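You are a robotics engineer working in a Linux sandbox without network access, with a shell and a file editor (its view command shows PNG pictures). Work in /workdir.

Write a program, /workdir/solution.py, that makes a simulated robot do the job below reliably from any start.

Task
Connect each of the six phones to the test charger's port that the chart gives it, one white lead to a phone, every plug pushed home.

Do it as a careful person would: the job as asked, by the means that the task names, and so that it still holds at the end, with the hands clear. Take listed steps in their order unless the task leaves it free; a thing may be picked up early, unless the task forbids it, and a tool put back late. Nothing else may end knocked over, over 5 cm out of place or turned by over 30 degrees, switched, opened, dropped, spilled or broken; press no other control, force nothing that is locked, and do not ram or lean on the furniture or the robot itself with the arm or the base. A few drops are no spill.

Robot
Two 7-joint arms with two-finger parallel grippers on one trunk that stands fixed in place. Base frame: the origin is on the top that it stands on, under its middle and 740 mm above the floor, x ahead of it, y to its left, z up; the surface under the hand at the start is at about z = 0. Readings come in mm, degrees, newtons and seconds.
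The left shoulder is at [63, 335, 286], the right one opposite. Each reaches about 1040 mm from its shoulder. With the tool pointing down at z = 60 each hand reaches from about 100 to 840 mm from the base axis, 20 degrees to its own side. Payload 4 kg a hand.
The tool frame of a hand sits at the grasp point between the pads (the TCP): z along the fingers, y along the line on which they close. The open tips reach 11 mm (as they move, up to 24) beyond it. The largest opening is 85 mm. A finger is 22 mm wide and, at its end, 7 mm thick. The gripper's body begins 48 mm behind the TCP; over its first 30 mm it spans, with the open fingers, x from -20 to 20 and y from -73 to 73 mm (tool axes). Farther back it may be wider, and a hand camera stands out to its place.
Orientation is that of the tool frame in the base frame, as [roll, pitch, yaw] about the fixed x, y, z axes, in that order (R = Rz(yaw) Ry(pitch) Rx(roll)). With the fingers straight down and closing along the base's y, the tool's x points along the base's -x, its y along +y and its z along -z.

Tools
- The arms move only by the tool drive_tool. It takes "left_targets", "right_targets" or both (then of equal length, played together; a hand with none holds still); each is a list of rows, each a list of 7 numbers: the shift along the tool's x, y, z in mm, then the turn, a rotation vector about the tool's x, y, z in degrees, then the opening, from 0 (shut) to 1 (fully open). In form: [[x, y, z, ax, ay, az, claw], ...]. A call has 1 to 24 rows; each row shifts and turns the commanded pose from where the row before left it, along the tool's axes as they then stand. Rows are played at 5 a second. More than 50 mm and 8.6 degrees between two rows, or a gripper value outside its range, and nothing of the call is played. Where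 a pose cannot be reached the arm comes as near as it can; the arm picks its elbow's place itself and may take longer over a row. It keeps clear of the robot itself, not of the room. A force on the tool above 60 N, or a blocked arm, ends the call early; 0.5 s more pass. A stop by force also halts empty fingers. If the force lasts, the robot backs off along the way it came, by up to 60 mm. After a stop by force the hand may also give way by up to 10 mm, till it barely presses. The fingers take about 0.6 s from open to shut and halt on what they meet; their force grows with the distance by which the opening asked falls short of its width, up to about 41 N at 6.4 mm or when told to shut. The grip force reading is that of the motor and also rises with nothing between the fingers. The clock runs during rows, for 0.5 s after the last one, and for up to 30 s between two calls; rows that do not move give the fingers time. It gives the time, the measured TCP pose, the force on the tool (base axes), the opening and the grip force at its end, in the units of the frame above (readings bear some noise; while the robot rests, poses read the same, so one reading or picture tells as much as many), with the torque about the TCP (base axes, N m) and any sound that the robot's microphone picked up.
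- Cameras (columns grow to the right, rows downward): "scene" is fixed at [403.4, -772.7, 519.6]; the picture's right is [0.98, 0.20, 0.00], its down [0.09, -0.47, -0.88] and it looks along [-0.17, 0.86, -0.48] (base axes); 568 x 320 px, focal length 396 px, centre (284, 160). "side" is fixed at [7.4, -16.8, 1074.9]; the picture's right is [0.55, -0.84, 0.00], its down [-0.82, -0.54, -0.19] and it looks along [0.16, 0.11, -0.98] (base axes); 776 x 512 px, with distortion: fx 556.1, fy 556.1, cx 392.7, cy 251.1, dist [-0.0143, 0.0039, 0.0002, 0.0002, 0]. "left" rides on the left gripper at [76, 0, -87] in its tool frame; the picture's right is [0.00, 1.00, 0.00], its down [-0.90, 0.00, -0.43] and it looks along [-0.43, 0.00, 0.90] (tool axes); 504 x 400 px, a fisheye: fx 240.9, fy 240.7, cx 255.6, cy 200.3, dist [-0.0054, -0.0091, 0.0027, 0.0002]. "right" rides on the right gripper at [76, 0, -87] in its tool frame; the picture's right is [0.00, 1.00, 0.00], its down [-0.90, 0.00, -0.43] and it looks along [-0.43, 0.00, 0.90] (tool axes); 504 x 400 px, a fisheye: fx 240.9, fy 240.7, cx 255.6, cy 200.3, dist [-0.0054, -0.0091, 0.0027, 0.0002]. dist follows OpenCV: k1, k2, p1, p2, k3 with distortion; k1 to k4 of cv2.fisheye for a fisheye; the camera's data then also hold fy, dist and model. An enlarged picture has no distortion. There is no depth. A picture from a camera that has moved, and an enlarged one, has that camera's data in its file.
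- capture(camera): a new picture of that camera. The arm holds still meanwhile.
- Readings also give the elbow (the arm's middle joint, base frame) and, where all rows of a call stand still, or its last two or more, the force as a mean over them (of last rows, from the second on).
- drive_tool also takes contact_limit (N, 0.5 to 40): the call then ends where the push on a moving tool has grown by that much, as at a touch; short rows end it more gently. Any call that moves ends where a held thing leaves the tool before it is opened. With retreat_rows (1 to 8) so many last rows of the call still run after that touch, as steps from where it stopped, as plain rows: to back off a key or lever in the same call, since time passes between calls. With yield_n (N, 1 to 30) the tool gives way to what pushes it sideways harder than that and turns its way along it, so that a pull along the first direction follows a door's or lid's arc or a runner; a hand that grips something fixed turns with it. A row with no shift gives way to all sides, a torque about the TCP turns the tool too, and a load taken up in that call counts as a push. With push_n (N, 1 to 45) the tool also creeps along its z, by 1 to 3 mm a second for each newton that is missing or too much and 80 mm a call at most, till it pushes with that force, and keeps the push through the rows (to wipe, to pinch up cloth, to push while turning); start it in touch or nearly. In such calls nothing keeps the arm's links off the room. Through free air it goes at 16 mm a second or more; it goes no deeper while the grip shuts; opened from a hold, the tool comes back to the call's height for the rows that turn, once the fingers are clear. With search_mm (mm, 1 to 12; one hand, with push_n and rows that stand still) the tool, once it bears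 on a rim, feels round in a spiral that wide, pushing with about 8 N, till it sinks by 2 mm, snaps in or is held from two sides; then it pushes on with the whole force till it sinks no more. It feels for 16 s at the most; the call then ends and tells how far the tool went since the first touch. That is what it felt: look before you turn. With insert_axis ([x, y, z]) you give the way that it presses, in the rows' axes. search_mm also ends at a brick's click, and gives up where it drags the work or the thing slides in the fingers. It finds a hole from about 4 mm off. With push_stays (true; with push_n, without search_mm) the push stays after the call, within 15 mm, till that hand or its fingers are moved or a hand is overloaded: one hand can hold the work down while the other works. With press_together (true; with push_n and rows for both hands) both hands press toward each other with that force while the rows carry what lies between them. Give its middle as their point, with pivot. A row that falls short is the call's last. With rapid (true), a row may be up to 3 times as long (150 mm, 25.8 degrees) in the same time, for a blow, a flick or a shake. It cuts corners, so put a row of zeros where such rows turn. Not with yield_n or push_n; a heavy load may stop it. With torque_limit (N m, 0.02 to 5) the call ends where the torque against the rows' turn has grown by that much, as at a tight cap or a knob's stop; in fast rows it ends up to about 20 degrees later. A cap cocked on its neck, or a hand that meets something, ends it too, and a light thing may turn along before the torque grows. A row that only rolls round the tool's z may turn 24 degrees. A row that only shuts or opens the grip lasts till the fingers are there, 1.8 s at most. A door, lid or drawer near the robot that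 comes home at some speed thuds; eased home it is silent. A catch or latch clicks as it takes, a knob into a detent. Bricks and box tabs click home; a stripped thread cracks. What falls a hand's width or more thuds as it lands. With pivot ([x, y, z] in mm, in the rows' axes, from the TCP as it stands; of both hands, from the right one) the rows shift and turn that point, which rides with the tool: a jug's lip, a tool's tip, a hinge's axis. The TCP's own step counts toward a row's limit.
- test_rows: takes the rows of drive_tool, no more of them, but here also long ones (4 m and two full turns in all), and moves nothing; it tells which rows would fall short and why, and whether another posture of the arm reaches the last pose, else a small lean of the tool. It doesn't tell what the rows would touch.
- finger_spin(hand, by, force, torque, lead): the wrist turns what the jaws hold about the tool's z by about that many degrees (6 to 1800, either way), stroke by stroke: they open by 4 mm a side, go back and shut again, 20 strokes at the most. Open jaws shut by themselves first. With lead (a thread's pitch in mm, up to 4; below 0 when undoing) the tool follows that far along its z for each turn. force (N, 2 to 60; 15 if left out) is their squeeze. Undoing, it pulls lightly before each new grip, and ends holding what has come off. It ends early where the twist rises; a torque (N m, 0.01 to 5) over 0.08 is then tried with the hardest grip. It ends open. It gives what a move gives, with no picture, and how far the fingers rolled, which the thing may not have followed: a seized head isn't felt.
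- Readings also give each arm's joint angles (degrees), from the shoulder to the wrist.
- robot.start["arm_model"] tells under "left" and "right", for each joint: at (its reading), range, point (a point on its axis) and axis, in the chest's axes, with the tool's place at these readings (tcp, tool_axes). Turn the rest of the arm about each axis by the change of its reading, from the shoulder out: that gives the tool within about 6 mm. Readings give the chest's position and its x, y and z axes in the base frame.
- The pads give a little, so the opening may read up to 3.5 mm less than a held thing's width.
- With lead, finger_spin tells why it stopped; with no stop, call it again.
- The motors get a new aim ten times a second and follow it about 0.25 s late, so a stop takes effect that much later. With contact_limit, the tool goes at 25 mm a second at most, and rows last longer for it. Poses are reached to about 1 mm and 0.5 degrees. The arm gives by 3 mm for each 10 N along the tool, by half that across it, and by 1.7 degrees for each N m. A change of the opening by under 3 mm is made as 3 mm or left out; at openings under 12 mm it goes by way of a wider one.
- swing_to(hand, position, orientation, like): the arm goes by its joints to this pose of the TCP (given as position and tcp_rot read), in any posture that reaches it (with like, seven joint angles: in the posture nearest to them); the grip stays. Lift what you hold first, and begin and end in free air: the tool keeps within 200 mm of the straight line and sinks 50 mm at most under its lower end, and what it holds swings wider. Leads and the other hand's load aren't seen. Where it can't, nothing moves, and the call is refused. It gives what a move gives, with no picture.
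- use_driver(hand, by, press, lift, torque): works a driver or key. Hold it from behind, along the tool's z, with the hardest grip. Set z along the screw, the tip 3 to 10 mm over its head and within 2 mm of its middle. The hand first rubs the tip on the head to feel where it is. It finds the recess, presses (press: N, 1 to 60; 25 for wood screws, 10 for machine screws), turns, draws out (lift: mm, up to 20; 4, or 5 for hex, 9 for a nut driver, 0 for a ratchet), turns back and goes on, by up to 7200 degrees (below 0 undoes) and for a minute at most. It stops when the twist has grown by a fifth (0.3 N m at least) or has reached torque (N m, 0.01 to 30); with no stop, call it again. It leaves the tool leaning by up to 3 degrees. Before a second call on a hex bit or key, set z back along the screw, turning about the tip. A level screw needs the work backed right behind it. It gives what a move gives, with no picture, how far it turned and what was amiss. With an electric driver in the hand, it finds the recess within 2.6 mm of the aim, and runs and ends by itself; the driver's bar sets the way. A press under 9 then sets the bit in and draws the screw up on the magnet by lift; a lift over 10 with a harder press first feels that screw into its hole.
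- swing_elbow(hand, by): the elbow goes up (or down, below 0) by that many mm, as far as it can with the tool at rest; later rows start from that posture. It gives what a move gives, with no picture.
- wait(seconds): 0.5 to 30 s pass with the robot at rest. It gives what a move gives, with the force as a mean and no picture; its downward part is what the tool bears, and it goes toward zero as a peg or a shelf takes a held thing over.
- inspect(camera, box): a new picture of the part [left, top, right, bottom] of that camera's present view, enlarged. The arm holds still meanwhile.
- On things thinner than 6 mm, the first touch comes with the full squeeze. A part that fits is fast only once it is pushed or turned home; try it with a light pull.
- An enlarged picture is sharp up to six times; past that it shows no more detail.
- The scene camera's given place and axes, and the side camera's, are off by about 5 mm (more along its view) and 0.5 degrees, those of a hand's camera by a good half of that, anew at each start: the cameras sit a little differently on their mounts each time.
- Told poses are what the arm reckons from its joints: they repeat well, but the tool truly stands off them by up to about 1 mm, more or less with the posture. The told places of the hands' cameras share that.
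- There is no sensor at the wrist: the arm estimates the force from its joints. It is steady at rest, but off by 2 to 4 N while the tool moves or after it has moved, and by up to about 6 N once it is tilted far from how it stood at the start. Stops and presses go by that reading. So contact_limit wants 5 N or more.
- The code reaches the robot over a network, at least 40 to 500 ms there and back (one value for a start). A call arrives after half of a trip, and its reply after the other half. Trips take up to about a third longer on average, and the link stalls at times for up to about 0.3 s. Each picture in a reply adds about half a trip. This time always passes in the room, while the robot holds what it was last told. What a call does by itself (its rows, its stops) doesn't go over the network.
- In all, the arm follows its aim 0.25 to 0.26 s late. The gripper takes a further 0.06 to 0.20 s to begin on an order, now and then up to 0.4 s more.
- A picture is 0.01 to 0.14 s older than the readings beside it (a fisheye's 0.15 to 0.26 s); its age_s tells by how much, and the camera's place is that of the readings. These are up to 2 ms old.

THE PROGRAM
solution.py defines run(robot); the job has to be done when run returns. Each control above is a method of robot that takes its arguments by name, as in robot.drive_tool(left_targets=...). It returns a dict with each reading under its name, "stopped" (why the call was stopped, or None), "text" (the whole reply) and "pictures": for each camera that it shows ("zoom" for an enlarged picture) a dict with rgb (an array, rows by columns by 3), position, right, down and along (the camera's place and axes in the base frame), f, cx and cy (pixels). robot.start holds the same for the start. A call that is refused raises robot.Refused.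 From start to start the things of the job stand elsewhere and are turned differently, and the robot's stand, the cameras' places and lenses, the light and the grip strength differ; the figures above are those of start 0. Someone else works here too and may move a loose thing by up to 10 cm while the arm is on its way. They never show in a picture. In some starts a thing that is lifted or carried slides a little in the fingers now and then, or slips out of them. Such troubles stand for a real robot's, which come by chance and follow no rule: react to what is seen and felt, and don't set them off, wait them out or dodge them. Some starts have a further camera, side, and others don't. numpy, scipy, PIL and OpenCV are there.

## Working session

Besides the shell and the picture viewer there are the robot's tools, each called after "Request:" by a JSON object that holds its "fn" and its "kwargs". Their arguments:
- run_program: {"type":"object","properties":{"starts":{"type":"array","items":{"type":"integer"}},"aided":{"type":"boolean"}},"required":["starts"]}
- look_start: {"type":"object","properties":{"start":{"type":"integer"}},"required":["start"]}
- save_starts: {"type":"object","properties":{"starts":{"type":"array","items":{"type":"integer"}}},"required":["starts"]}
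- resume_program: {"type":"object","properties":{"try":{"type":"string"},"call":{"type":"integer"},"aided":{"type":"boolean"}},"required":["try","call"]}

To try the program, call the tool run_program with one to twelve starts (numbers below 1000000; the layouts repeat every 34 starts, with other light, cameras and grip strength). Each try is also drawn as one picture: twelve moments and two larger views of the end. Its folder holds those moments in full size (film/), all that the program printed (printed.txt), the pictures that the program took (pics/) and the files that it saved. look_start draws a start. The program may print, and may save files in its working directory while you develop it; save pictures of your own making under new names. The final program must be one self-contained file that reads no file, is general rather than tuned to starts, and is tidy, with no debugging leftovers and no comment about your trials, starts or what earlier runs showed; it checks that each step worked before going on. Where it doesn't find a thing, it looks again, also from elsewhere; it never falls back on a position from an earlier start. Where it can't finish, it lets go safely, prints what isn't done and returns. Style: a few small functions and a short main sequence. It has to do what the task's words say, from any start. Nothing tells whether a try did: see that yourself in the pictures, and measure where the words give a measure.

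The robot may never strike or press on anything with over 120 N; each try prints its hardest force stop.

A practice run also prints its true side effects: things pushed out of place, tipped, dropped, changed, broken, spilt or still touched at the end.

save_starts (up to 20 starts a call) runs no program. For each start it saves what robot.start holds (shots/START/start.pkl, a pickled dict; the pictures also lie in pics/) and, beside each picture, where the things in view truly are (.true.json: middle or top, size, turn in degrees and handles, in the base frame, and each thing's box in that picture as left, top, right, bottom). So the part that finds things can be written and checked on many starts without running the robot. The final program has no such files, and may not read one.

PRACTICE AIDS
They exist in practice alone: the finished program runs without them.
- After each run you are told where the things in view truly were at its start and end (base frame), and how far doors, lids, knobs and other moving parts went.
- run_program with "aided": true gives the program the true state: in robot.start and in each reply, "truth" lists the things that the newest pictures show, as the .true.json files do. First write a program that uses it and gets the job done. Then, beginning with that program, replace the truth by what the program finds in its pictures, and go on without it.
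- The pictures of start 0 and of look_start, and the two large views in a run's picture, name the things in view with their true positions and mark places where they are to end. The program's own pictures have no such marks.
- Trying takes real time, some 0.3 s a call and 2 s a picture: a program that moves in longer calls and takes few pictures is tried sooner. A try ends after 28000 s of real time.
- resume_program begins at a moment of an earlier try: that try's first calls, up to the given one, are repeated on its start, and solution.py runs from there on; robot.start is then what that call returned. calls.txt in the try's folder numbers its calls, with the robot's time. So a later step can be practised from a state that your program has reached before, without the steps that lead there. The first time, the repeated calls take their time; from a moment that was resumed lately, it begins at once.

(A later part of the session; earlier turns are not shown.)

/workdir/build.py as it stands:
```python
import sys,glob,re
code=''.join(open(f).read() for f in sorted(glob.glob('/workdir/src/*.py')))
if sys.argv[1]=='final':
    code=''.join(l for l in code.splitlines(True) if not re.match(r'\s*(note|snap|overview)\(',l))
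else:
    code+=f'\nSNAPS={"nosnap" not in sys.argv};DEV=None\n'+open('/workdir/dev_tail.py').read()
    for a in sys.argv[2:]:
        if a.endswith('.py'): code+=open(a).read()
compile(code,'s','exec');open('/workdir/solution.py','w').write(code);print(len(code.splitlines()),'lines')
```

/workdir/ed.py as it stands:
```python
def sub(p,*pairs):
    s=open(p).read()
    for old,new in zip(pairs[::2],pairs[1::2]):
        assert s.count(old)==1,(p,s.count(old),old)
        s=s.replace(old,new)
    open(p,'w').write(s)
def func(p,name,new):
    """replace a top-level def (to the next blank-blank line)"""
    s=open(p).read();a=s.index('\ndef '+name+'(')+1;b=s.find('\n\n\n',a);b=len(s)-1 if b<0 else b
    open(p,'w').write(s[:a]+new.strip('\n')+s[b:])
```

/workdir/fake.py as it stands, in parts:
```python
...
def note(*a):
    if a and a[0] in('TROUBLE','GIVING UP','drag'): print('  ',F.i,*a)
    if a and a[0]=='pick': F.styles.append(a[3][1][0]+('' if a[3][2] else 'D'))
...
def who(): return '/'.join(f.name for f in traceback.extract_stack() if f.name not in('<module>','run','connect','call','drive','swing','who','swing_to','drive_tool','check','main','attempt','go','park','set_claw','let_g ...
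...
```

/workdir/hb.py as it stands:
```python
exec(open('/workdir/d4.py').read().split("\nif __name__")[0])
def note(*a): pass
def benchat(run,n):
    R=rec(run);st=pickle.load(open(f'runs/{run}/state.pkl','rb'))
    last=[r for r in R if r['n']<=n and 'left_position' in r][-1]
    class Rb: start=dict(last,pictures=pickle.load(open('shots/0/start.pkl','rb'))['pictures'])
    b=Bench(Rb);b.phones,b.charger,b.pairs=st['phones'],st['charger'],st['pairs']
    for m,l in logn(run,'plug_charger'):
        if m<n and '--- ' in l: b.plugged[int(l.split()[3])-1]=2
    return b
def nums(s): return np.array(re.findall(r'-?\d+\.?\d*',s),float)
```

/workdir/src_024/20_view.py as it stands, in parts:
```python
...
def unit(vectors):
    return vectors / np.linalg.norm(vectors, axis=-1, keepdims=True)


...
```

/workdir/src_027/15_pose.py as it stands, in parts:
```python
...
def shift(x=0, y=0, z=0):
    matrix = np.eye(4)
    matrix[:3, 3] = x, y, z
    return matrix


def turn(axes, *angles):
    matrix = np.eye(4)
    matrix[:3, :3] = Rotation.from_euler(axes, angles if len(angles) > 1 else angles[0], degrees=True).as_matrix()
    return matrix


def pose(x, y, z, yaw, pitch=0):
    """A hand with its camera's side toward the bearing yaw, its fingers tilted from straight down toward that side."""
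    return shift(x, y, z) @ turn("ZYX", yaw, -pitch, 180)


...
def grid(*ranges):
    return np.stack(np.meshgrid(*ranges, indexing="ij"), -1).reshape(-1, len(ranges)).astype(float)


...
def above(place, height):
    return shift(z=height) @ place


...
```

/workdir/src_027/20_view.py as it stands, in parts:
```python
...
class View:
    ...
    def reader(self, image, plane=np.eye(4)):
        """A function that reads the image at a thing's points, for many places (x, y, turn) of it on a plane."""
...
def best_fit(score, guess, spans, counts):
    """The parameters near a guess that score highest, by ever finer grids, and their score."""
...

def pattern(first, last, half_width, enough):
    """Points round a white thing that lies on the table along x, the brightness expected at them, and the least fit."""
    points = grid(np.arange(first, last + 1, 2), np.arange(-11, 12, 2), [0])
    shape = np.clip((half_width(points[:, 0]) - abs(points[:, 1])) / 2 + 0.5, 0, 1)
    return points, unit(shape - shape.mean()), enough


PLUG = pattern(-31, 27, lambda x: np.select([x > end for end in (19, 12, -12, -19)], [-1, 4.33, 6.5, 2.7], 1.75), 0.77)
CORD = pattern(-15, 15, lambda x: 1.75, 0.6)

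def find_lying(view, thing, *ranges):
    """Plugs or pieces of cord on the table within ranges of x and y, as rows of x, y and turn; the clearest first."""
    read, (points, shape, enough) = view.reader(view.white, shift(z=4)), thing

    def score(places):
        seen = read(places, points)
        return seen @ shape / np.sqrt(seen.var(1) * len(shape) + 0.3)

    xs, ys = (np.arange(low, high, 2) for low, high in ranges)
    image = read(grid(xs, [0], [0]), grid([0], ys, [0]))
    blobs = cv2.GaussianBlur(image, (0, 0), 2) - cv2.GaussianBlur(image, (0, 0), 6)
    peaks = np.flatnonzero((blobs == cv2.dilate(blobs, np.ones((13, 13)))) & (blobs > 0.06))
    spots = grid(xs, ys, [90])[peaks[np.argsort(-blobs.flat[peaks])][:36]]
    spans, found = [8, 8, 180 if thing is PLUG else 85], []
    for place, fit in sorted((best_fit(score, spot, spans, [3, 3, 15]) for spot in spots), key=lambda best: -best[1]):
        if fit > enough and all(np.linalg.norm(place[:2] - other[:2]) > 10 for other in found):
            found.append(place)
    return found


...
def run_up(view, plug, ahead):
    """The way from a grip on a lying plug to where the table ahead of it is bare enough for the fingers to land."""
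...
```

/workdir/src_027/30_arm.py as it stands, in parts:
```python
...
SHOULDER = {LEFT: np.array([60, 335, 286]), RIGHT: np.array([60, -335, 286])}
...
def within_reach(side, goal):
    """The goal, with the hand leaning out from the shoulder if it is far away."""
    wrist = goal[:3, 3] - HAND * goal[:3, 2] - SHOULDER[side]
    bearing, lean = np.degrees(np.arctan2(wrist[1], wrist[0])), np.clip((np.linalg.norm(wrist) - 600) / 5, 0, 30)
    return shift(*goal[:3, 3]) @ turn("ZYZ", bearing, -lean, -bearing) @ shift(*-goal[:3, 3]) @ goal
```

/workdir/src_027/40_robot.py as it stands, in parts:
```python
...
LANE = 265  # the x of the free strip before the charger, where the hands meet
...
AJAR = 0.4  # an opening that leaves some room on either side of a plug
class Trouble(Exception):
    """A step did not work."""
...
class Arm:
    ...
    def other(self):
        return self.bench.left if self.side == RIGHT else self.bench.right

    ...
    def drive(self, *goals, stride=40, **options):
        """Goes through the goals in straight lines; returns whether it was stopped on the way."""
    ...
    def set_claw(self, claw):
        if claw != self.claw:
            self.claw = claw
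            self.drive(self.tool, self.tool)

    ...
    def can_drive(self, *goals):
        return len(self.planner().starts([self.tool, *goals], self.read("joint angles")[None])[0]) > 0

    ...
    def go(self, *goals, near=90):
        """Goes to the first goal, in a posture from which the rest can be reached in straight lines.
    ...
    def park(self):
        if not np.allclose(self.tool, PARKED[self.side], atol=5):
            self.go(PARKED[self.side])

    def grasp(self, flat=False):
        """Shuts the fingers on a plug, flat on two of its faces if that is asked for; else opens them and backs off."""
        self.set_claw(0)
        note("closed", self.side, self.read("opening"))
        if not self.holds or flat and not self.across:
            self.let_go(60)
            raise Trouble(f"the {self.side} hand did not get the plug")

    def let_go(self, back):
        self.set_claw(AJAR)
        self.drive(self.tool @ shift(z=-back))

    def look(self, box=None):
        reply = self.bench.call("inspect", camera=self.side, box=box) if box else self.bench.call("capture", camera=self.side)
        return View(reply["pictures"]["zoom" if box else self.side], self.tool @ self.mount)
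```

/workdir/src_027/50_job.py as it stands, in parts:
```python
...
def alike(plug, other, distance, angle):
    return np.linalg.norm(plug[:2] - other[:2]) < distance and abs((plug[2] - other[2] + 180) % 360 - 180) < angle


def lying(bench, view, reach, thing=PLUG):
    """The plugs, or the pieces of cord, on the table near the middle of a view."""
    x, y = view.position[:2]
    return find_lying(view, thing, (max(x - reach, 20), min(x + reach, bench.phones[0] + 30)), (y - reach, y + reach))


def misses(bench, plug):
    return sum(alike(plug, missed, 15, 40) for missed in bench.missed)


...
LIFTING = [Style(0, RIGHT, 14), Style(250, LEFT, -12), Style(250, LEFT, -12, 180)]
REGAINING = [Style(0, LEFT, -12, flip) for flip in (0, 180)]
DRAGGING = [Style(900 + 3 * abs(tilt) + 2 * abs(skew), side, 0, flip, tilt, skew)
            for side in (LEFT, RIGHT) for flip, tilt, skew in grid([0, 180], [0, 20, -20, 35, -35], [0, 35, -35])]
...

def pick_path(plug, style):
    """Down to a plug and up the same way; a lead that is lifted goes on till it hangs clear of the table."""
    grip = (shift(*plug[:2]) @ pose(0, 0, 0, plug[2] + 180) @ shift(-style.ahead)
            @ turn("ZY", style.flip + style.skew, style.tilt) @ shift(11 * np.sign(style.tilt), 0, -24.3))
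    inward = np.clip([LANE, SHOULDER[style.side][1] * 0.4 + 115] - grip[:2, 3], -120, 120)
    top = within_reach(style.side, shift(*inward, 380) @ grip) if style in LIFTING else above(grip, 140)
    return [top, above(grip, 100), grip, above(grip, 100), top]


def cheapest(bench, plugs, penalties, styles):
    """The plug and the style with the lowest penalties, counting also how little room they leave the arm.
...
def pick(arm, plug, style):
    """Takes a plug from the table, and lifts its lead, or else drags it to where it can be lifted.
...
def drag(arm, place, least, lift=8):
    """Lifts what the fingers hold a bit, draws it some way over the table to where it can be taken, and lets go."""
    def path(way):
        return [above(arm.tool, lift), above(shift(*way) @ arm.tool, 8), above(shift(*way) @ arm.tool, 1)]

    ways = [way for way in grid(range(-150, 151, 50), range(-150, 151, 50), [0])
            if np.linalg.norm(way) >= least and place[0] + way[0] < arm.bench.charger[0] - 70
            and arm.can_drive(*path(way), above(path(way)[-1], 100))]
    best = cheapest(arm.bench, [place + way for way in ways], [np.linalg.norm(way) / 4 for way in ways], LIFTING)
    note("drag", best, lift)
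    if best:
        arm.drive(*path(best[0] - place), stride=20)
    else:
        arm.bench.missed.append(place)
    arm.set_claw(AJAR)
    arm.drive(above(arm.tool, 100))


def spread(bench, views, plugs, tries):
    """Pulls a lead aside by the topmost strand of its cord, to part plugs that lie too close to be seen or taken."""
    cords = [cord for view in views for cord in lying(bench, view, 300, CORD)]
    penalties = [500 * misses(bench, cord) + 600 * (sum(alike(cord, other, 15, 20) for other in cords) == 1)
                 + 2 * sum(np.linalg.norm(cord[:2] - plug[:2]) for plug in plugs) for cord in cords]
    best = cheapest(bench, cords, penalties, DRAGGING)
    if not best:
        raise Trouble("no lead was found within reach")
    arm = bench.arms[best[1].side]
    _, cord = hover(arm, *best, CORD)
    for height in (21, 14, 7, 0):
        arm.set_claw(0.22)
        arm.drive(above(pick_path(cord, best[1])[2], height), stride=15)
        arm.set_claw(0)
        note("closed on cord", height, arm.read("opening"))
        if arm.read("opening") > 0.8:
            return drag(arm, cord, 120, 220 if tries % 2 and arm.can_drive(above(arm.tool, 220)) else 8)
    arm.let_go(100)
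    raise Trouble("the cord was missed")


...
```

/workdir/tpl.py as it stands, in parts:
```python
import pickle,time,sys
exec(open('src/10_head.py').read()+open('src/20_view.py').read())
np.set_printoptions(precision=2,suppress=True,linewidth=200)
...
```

```bash
cd /workdir && cat ed.py && cat > p1.py <<'EOF'
from ed import *
V,J,R='src/20_view.py','src/50_job.py','src/40_robot.py'
func(V,'find_lying','''def fit_lying(view, thing, *search):
    """The place near a guess (see `best_fit`) of a plug or a piece of cord on the table, and how well it fits."""
    read = view.reader(view.white, shift(z=4))

    def score(places):
        seen = read(places, thing.points)
        return seen @ thing.shape / np.sqrt(seen.var(1) * len(thing.shape) + 0.3)

    return best_fit(score, *search)


def find_lying(view, thing, *ranges):
    """Plugs or pieces of cord on the table within ranges of x and y, as rows of x, y and turn; the clearest first."""
    xs, ys = (np.arange(low, high, 2) for low, high in ranges)
    image = view.reader(view.white, shift(z=4))(grid(xs, [0], [0]), grid([0], ys, [0]))
    blobs = cv2.GaussianBlur(image, (0, 0), 2) - cv2.GaussianBlur(image, (0, 0), 6)
    peaks = np.flatnonzero((blobs == cv2.dilate(blobs, np.ones((13, 13)))) & (blobs > 0.06))
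    spots = grid(xs, ys, [90])[peaks[np.argsort(-blobs.flat[peaks])][:36]]
    fits, found = [fit_lying(view, thing, spot, [8, 8, 180 if thing is PLUG else 85], [3, 3, 15]) for spot in spots], []
    for place, fit in sorted(fits, key=lambda best: -best[1]):
        if fit > thing.enough and all(np.linalg.norm(place[:2] - other[:2]) > 10 for other in found):
            found.append(place)
    return found
''')
sub(V,'''def pattern(first''','''Pattern = namedtuple("Pattern", "points shape enough")


def pattern(first''','return points, unit(shape - shape.mean()), enough','return Pattern(points, unit(shape - shape.mean()), enough)')
func(J,'pick_path','''def pick_path(plug, style):
    """Down to a plug and up the same way, clear of the finished cords; a lead that is lifted comes clear of the table."""
    grip = (shift(*plug[:2]) @ pose(0, 0, 0, plug[2] + 180) @ shift(-style.ahead)
            @ turn("ZY", style.flip + style.skew, style.tilt) @ shift(11 * np.sign(style.tilt), 0, -24.3))
    inward = np.clip([LANE, SHOULDER[style.side][1] * 0.4 + 115] - grip[:2, 3], -120, 120)
    top = within_reach(style.side, shift(*inward, 380 if style in LIFTING else 260) @ grip)
    if style in REGAINING:
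        top = above(grip, 140)
    return [top, above(grip, 100), grip, above(grip, 100), top]
''')
func(J,'hover','''def back_out(arm, place, style, why):
    """Takes the open hand up from the table the way it came, and fails."""
    arm.set_claw(AJAR)
    arm.drive(above(arm.tool, 20), *pick_path(place, style)[3:])
    raise Trouble(why)


def hover(arm, place, style, thing=PLUG):
    """Brings the open fingers over a thing on the table; returns a close view, and where the thing lies in it."""
    arm.bench.missed.append(place)
    path = pick_path(place, style)
    arm.other.park()
    arm.set_claw(AJAR)
    arm.go(*path)
    arm.drive(path[1], above(path[2], 60))
    view = arm.look()
    seen, fit = fit_lying(view, thing, place, [14, 14, 24], [7, 7, 6])
    note("pick", place, [seen], fit, tuple(style), run_up(view, seen, style.ahead))
    if fit < thing.enough - 0.05 or not arm.can_drive(*pick_path(seen, style)[2:4]):
        back_out(arm, place, style, "it no longer lies there")
    return view, seen
''')
func(J,'pick','''def pick(arm, place, style):
    """Takes a plug from the table and lifts its lead, or else drags it to where it can be lifted.

    The fingers land where the table is bare, and slide up to the plug.
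    """
    view, plug = hover(arm, place, style)
    _, _, grip, *lift = pick_path(plug, style)
    landing = grip
    if style in LIFTING:
        arm.claw, landing = 0.26, shift(*run_up(view, plug, style.ahead)) @ grip
    arm.drive(above(landing, 15))
    if not arm.drive(landing, grip, stride=8, contact_limit=30, may_stop=True):
        arm.set_claw(0)
    note("closed", arm.side, arm.read("opening"), arm.read("contact_force"))
    if not arm.holds or style in REGAINING and not arm.across:
        back_out(arm, place, style, "the fingers did not get the plug")
    arm.bench.missed.pop()
    if style in DRAGGING or not arm.across:
        return drag(arm, plug, 50)
    arm.grip = np.linalg.solve(grip, shift(*plug[:2], 4) @ turn("ZYZ", plug[2], 90, 180))
    arm.drive(*lift, stride=25)
''')
sub(J,'''        arm.drive(*path(best[0] - place), stride=20)
''','''        arm.drive(*path(best[0] - place), stride=20, contact_limit=12, may_stop=True)
''')
func(J,'spread','''def spread(bench, views, plugs, tries):
    """Pulls a lead aside by the topmost strand of its cord, to part plugs that lie too close to be seen or taken."""
    cords = [cord for view in views for cord in lying(bench, view, 300, CORD)]
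    penalties = [500 * misses(bench, cord) + 600 * (sum(alike(cord, other, 15, 20) for other in cords) == 1)
                 + 2 * sum(abs(np.linalg.norm(cord[:2] - plug[:2]) - 140) for plug in plugs) for cord in cords]
    best = cheapest(bench, cords, penalties, DRAGGING)
    if not best:
        raise Trouble("no lead was found within reach")
    arm = bench.arms[best[1].side]
    _, cord = hover(arm, *best, CORD)
    for height in (21, 14, 7, 0):
        arm.set_claw(0.22)
        arm.drive(above(pick_path(cord, best[1])[2], height), stride=15, contact_limit=20, may_stop=True)
        arm.set_claw(0)
        note("closed on cord", height, arm.read("opening"))
        if arm.read("opening") > 0.8:  # a cord is soft, and may be held although the fingers seem to be shut
            break
    drag(arm, cord, 120, 220 if tries % 2 and arm.can_drive(above(arm.tool, 220)) else 8)
''')
func(R,'grasp','''    def grasp(self):
        """Shuts the fingers on a plug; if they get none, opens them and backs off."""
        self.set_claw(0)
        note("closed", self.side, self.read("opening"))
        if not self.holds:
            self.let_go(60)
            raise Trouble(f"the {self.side} hand did not get the plug")
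''') if False else sub(R,'def grasp(self, flat=False):','def grasp(self):','on a plug, flat on two of its faces if that is asked for; else opens them and backs off.','on a plug; if they get none, opens them and backs off.','if not self.holds or flat and not self.across:','if not self.holds:')
EOF
python3 p1.py; cat fake.py; cat fake_eyes.py; cat allfake.sh
```

```text
def sub(p,*pairs):
    s=open(p).read()
    for old,new in zip(pairs[::2],pairs[1::2]):
        assert s.count(old)==1,(p,s.count(old),old)
        s=s.replace(old,new)
    open(p,'w').write(s)
def func(p,name,new):
    """replace a top-level def (to the next blank-blank line)"""
    s=open(p).read();a=s.index('\ndef '+name+'(')+1;b=s.find('\n\n\n',a);b=len(s)-1 if b<0 else b
    open(p,'w').write(s[:a]+new.strip('\n')+s[b:])
"""kinematic rehearsal of the real program: python3 fake.py layouts..."""
import sys,glob,pickle,time,traceback
exec(''.join(open(f).read() for f in sorted(glob.glob('/workdir/src/*.py'))))
import warnings;warnings.simplefilter('ignore')
np.set_printoptions(precision=0,suppress=True,linewidth=200)
D=pickle.load(open('/workdir/v/lay.pkl','rb'));V='-v' in sys.argv;MIX='-m' in sys.argv
def note(*a):
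    if a and a[0] in('TROUBLE','GIVING UP','drag'): print('  ',F.i,*a)
    if a and a[0]=='pick': F.styles.append(a[3][1][0]+('' if a[3][2] else 'D'))
snap=overview=note
O={LEFT:RIGHT,RIGHT:LEFT}
def who(): return '/'.join(f.name for f in traceback.extract_stack() if f.name not in('<module>','run','connect','call','drive','swing','who','swing_to','drive_tool','check','main','attempt','go','park','set_claw','let_go','<genexpr>'))
class Fake:
    class Refused(Exception): pass
    def __init__(s,i):
        s.i=i;s.start=pickle.load(open(f'/workdir/shots/{i}/start.pkl','rb'));s.ph,s.ch,P=D[i];s.plugs=[np.array(p[:3]) for p in P]
        s.q={h:np.array(s.start[h+'_joint angles']) for h in O};s.T={h:shift(*s.start[h+'_position'])@turn('xyz',*s.start[h+'_tcp_rot']) for h in O};s.op={h:85 for h in O};s.t=0;s.worst=[]
        s.boxes=furniture(s.ph,[(shift(*s.ch[:2],35)@turn('Z',s.ch[2])@shift(y=p))[:3,3] for p in PORTS]);s.fetches=0;s.styles=[];s.held=None;s.n=0
    def rep(s,**k):
        r=dict(stopped=None,text='',clock=s.t)
        for h in O: r.update({h+'_position':s.T[h][:3,3],h+'_tcp_rot':Rotation.from_matrix(s.T[h][:3,:3]).as_euler('xyz',degrees=True),h+'_joint angles':s.q[h],h+'_opening':s.op[h],h+'_contact_force':[0,0,0]})
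        return {**r,**k}
    def check(s,h,Q,kind,extra=''):
        m,r=balls(h,np.array(Q));g=np.linalg.norm(np.maximum(np.maximum(s.boxes[:,0]-m[:,:,None],m[:,:,None]-s.boxes[:,1]),0),axis=3)-r[:,None]
        o=obstacle(O[h],s.q[O[h]]);a=(np.linalg.norm(m[:,:,None]-o[:,:3],axis=3)-o[:,3]).min(2)-r
        if kind=='rows': a=a[:,:-8];g=g[:,:-3]
        k=np.unravel_index(g.argmin(),g.shape);bad=g.min()<(15 if kind=='swing' else 3) or a.min()<10 or extra
        if bad or V and kind=='swing': print(f'  {s.i} {who()} {h[0]} {kind} room {g.min():.0f} (box{k[2]} ball{k[1]} at{k[0]}) arm {a.min():.0f} {extra}',s.T[h][:3,3],Q[-1])
    def swing_to(s,hand,position,orientation,like):
        q=np.array(like);Q=s.q[hand]+(q-s.q[hand])*np.linspace(0,1,21)[:,None];pp=chain(hand,Q)[2]
        dev=np.linalg.norm(pp-np.linspace(pp[0],pp[-1],21),axis=1).max();sink=min(pp[0,2],pp[-1,2])-pp[:,2].min()
        s.t+=abs(q-s.q[hand]).max()/20+.8;s.T[hand]=shift(*position)@turn('xyz',*orientation)
        s.check(hand,Q[1:],'swing',f'dev {dev:.0f} sink {sink:.0f}' if dev>195 or sink>48 else '');s.q[hand]=q;return s.rep()
    def drive_tool(s,**k):
        for h in O:
            rows=k.get(h+'_targets')
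            if not rows: continue
            Q=[];ok=True
            for r in rows:
                M=shift(*r[:3]);M[:3,:3]=Rotation.from_rotvec(r[3:6],degrees=True).as_matrix();s.T[h]=s.T[h]@M
                q,g=follow(h,s.q[h][None],s.T[h]);s.q[h]=q[0];Q.append(q[0]);ok&=g[0]
                was=s.op[h];low=s.T[h][2,3]<48 and abs(s.T[h][2,2])>.5;p=s.T[h][:2,3]
                if r[6]==0 and was>17:
                    s.n+=1;s.op[h]=13 if h==LEFT or low else (8,13,14.6)[s.n//2%3 if MIX and 'catch' in who() else 0]
                    if low:
                        s.held=s.plugs.pop(int(np.argmin([np.linalg.norm(o[:2]-p) for o in s.plugs])));s.at=p.copy()
                        s.twin=s.held if not s.plugs else s.plugs.pop(int(np.argmin([abs(np.linalg.norm(o[:2]-s.held[:2])-42)+abs(o[2]-s.held[2]) for o in s.plugs])))
                elif r[6]>0:
                    s.op[h]=r[6]*85
                    if was<17 and low: s.plugs+=[s.held+[*(p-s.at),0],s.twin];s.fetches+=1
            s.t+=len(rows)*.2+.5
            if 'push_n' in k: s.T[h][2,3]-=5
            if 'contact_limit' in k and 'withdraw' not in who(): s.touches=getattr(s,'touches',0)+1;s.T[h][2,3]+=6 if 'aim' in who() else 4.7
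            s.check(h,Q,'rows','' if ok else 'LIMIT')
        return s.rep(text='heard: snap' if 'push_n' in k else '')
    def capture(s,camera,box=None):
        T=s.T[camera];return dict(stopped=None,text='',pictures={n:dict(rgb=np.zeros((4,4,3),np.uint8),position=(T@[76,0,-87,1])[:3],right=T[:3,1],down=T[:3,:3]@[-.9,0,-.43],along=T[:3,:3]@[-.43,0,.9]) for n in(camera,'zoom')})
    inspect=capture
    def wait(s,seconds): s.t+=seconds;return s.rep()
exec(open('/workdir/fake_eyes.py').read())
for i in [int(a) for a in sys.argv[1:] if a.isdigit()]:
    F=Fake(i);t=time.time();n=len(F.plugs)
    try: run(F)
    except Trouble as e: print('  ',i,'TROUBLE',e,[f.name for f in traceback.extract_tb(e.__traceback__)][2:],[p[:3] for p in F.plugs])
    if V or '-t' in sys.argv: print(i,F.ph,F.ch,n,'T',round(F.t),'cpu',round(time.time()-t),*F.styles)
camera_error=lambda v,t:(np.zeros(3),5)
find_phones=lambda v:(F.ph,2,None)
find_chart=lambda v,p:(1,None)
find_charger=lambda v,g,*a:(F.ch,2)
pair_up=lambda a,b:[1,0,3,2,5,4]
find_socket=lambda v,s,span:(s,1)
def find_lying(view,thing,*ranges):
    if not F.plugs: F.plugs=[np.array([235.,40,90]),np.array([277.,40,90])]
    return [p.copy() for p in F.plugs if all(lo<x<hi for x,(lo,hi) in zip(p,ranges))]
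RND=np.random.default_rng(1)
def locate_plug(v,f,s,twist=0,count=0,held=1):
    if not MIX: return np.array([0,0,0,0,0,twist]),1
    if count: return RND.uniform(-1,1,6)*[15,25,12,30,30,90],1
    return RND.uniform(-1,1,6)*[5,0,3,0,10,0]+[0,0,0,0,0,twist+(RND.choice([-32,32]) if s[5] else 0)],1
find_held=lambda v,t,d:shift(z=d[2,3])@turn('Y',RND.choice([-18,18]) if MIX and RND.random()<.1 else 0)
save_state=lambda *a:0
run_up=lambda v,p,a:np.zeros(3)
_print=print
def print(*a,**k):
    if not str(a[0]).startswith(('Port ','All twelve','Giving')) and 'askew' not in str(a[-1]): _print(*a,**k,flush=True)
cd /workdir; export OMP_NUM_THREADS=1 OPENBLAS_NUM_THREADS=1
timeout 3000 python3 fake.py $(seq 0 16) $@ > v/f1.txt 2>&1 & timeout 3000 python3 fake.py $(seq 17 33) $@ > v/f2.txt 2>&1; wait
awk '!s[$0]++' v/f1.txt v/f2.txt > v/f.txt
```

```bash
cd /workdir && cat > p1.py <<'EOF'
from ed import *
J='src/50_job.py'
sub(J,'''    if best:
        arm.drive(*path(best[0] - place), stride=20, contact_limit=12, may_stop=True)
    else:
        arm.bench.missed.append(place)
''','''    if not best or not arm.across:
        arm.bench.missed.append(best[0] if best else place)
    if best:
        arm.drive(*path(best[0] - place), stride=20, contact_limit=12, may_stop=True)
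''')
sub('fake.py',"'withdraw' not in who()","'touch' in who()","a[3][1][0]+('' if a[3][2] else 'D')","a[4][1][0]+('' if a[4][2] else 'D')")
sub('fake_eyes.py',"RND=np","fit_lying=lambda v,t,p,*a:(p.copy(),1)\nRND=np")
EOF
python3 p1.py; (./allfake.sh -t > /dev/null 2>&1; cut -c1-170 v/f.txt)
```

```text
  0 take_lead/pick r rows room 1 (box10 ball21 at2) arm 294  [ 99. -54.  24.] [ 49.  41. -46. 137.  68.  30.  99.]
  0 take_lead/pick/grasp r rows room 1 (box10 ball21 at0) arm 295  [ 99. -54.  24.] [ 49.  41. -46. 137.  68.  30.  99.]
0 [418.  46.   0.] [332.  24.  -0.] 12 T 962 cpu 55 r r r r r r
  1 plug_charger/plug_in/withdraw l rows room 177 (box8 ball21 at0) arm 310 LIMIT [393. 216. 290.] [ -5.   9. -29. 101.   4.  71. 166.]
1 [468. 101.   0.] [374. 113. -10.] 12 T 979 cpu 61 l r r r r r
   2 drag (array([208.,  73., -88.]), Style(penalty=0, side='right', ahead=14, flip=0, tilt=0, skew=0)) 8
2 [466.  -5.   0.] [354. -28.   0.] 12 T 987 cpu 75 r l rD r r r r
   3 drag (array([117., 660., -63.]), Style(penalty=250, side='left', ahead=-12, flip=0, tilt=0, skew=0)) 8
3 [468. 394.   0.] [370. 402.  12.] 12 T 1086 cpu 75 l l lD l r r r
4 [472.  95.   0.] [377.  95.  -0.] 12 T 950 cpu 45 r r r r r r
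   5 drag (array([172., 178., -72.]), Style(penalty=0, side='right', ahead=14, flip=0, tilt=0, skew=0)) 8
  5 take_lead/pick/drag r rows room 30 (box8 ball21 at0) arm 9  [173. 176.  28.] [81. 59. -3. 66. 12. 73. 19.]
  5 take_lead/pick/drag r rows room 48 (box11 ball4 at0) arm 9  [173. 176.  28.] [81. 59. -3. 66. 12. 73. 19.]
5 [414.  44.   0.] [334.  37.  -6.] 10 T 1008 cpu 53 r rD r r r r r
6 [470.  41.   0.] [369.  49.   7.] 11 T 969 cpu 57 r r r r r l
7 [471.  -5.   1.] [394. -18.   2.] 11 T 937 cpu 58 r r r r r r
8 [471.  -8.  -0.] [364.   3.  -3.] 12 T 936 cpu 49 r r r r r r
9 [467.  -2.   0.] [367.  -8.  14.] 12 T 976 cpu 52 r r r r l r
  10 take_lead/pick l rows room 2 (box10 ball22 at1) arm 237  [130. -10.  24.] [  75.   36.   -5.  124.    8.   20. -132.]
  10 take_lead/pick/grasp l rows room 2 (box10 ball22 at1) arm 237  [130. -10.  24.] [  75.   36.   -5.  124.    8.   20. -132.]
   10 drag (array([180.,  40.,  80.]), Style(penalty=0, side='right', ahead=14, flip=0, tilt=0, skew=0)) 8
10 [469.  94.   0.] [388.  78.  -2.] 12 T 1001 cpu 68 r r r r r lD r
   11 drag (array([190., 259., -90.]), Style(penalty=0, side='right', ahead=14, flip=0, tilt=0, skew=0)) 8
   11 drag None 8
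   11 drag (array([216., 534., -82.]), Style(penalty=250, side='left', ahead=-12, flip=0, tilt=0, skew=0)) 8
  11 take_lead/looks l swing room 10 (box1 ball13 at0) arm 576  [114. 531. 222.] [-23.  10.  57. 121.  -5.  71. -12.]
   11 drag (array([198., 258., -89.]), Style(penalty=0, side='right', ahead=14, flip=0, tilt=0, skew=0)) 8
11 [469. 291.  -0.] [357. 306.  -1.] 12 T 1184 cpu 95 l rD lD lD l rD r r r r
  12 survey l swing room 15 (box1 ball6 at0) arm 269  [520. 335. 520.] [ -7. -10.  -6.  93.  -2.  52.   2.]
12 [472.  -7.   0.] [373.   6.  14.] 10 T 930 cpu 64 r r r r r r
  13 take_lead/pick/hover l swing room 3 (box1 ball13 at19) arm 490  [382. 443. 166.] [ -4.  44.  55. 101. -44.  93.  -2.]
   13 drag (array([ 231.,  338., -101.]), Style(penalty=0, side='right', ahead=14, flip=0, tilt=0, skew=0)) 8
13 [469. 192.   0.] [389. 180.   6.] 10 T 1021 cpu 69 l r lD r r r r
14 [468.  44.   0.] [377.  63.   6.] 10 T 946 cpu 63 r r r r r r
15 [411.   4.   0.] [331.  19.   7.] 10 T 1033 cpu 54 r r r l l r
16 [475.  46.  -1.] [383.  61.   7.] 10 T 961 cpu 44 r r r r l r
   17 drag (array([85., 90., 90.]), Style(penalty=0, side='right', ahead=14, flip=0, tilt=0, skew=0)) 8
17 [420.  49.   0.] [314.  33.  -0.] 10 T 1008 cpu 74 r r r r r rD r
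   18 drag (array([85., 90., 90.]), Style(penalty=0, side='right', ahead=14, flip=0, tilt=0, skew=0)) 8
18 [416.  43.   0.] [309.  53.  -4.] 10 T 1015 cpu 71 r r r r r rD r
19 [466.  -7.  -0.] [389.  -9.   2.] 10 T 938 cpu 55 r r r r r r
20 [464. -12.   0.] [381.  -4.  -8.] 10 T 983 cpu 62 r r r l r r
21 [475.  -7.   0.] [369.  -0.  12.] 10 T 935 cpu 40 r r r r r r
22 [492. 197.   0.] [369. 181.  12.] 10 T 981 cpu 37 l r r r r r
23 [467.  -5.   0.] [358. -16.  -9.] 10 T 933 cpu 50 r r r r r r
24 [466.  -0.   0.] [348.   4.  -4.] 10 T 944 cpu 51 r r r r r r
   25 drag (array([132., 663., -73.]), Style(penalty=250, side='left', ahead=-12, flip=180, tilt=0, skew=0)) 8
25 [469. 395.   0.] [368. 396. -15.] 10 T 1072 cpu 74 l l lD l r r r
26 [469.  95.   0.] [387.  92.   6.] 10 T 980 cpu 52 l r r r r r
27 [469.  -4.   0.] [386.  10.  -8.] 10 T 932 cpu 57 r r r r r r
28 [468.  94.   0.] [380.  96.   2.] 10 T 954 cpu 58 r r r r r r
29 [473.   4.   0.] [360.  10.  -0.] 10 T 994 cpu 69 r r r l l r
30 [477. 191.   0.] [363. 183.   8.] 10 T 980 cpu 65 l r r r r r
31 [464.  -5.   0.] [378.  -3.   3.] 10 T 977 cpu 66 r r r r l r
32 [470.   0.   0.] [372. -10.  -7.] 10 T 976 cpu 67 r r r l r r
33 [418.  43.   0.] [332.  65.  -2.] 10 T 983 cpu 48 r r r l r r
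```

```bash
cd /workdir && cp v/f.txt v/f_old.txt; timeout 560 python3 fake.py 2 11 13 -t | cut -c1-170
```

```text
   2 drag (array([208.,  73., -88.]), Style(penalty=0, side='right', ahead=14, flip=0, tilt=0, skew=0)) 8
2 [466.  -5.   0.] [354. -28.   0.] 12 T 990 cpu 59 r l rD r r r r
   11 drag (array([190., 259., -90.]), Style(penalty=0, side='right', ahead=14, flip=0, tilt=0, skew=0)) 8
   11 drag (array([258., 489., -81.]), Style(penalty=250, side='left', ahead=-12, flip=0, tilt=0, skew=0)) 8
   11 drag (array([216., 534., -82.]), Style(penalty=250, side='left', ahead=-12, flip=0, tilt=0, skew=0)) 8
  11 take_lead/looks l swing room 10 (box1 ball13 at0) arm 575  [123. 514. 229.] [-13.  13.  72. 121. -11.  75.  -4.]
11 [469. 291.  -0.] [357. 306.  -1.] 12 T 1169 cpu 73 l rD lD l lD l r r r
   13 drag (array([ 231.,  338., -101.]), Style(penalty=0, side='right', ahead=14, flip=0, tilt=0, skew=0)) 8
13 [469. 192.   0.] [389. 180.   6.] 10 T 1013 cpu 55 l r lD r r r r
```

```bash
cd /workdir && python3 build.py dev && cp -r src src_028 && (nohup bash allfake.sh -t > /dev/null 2>&1 &)
```

```text
1324 lines
```

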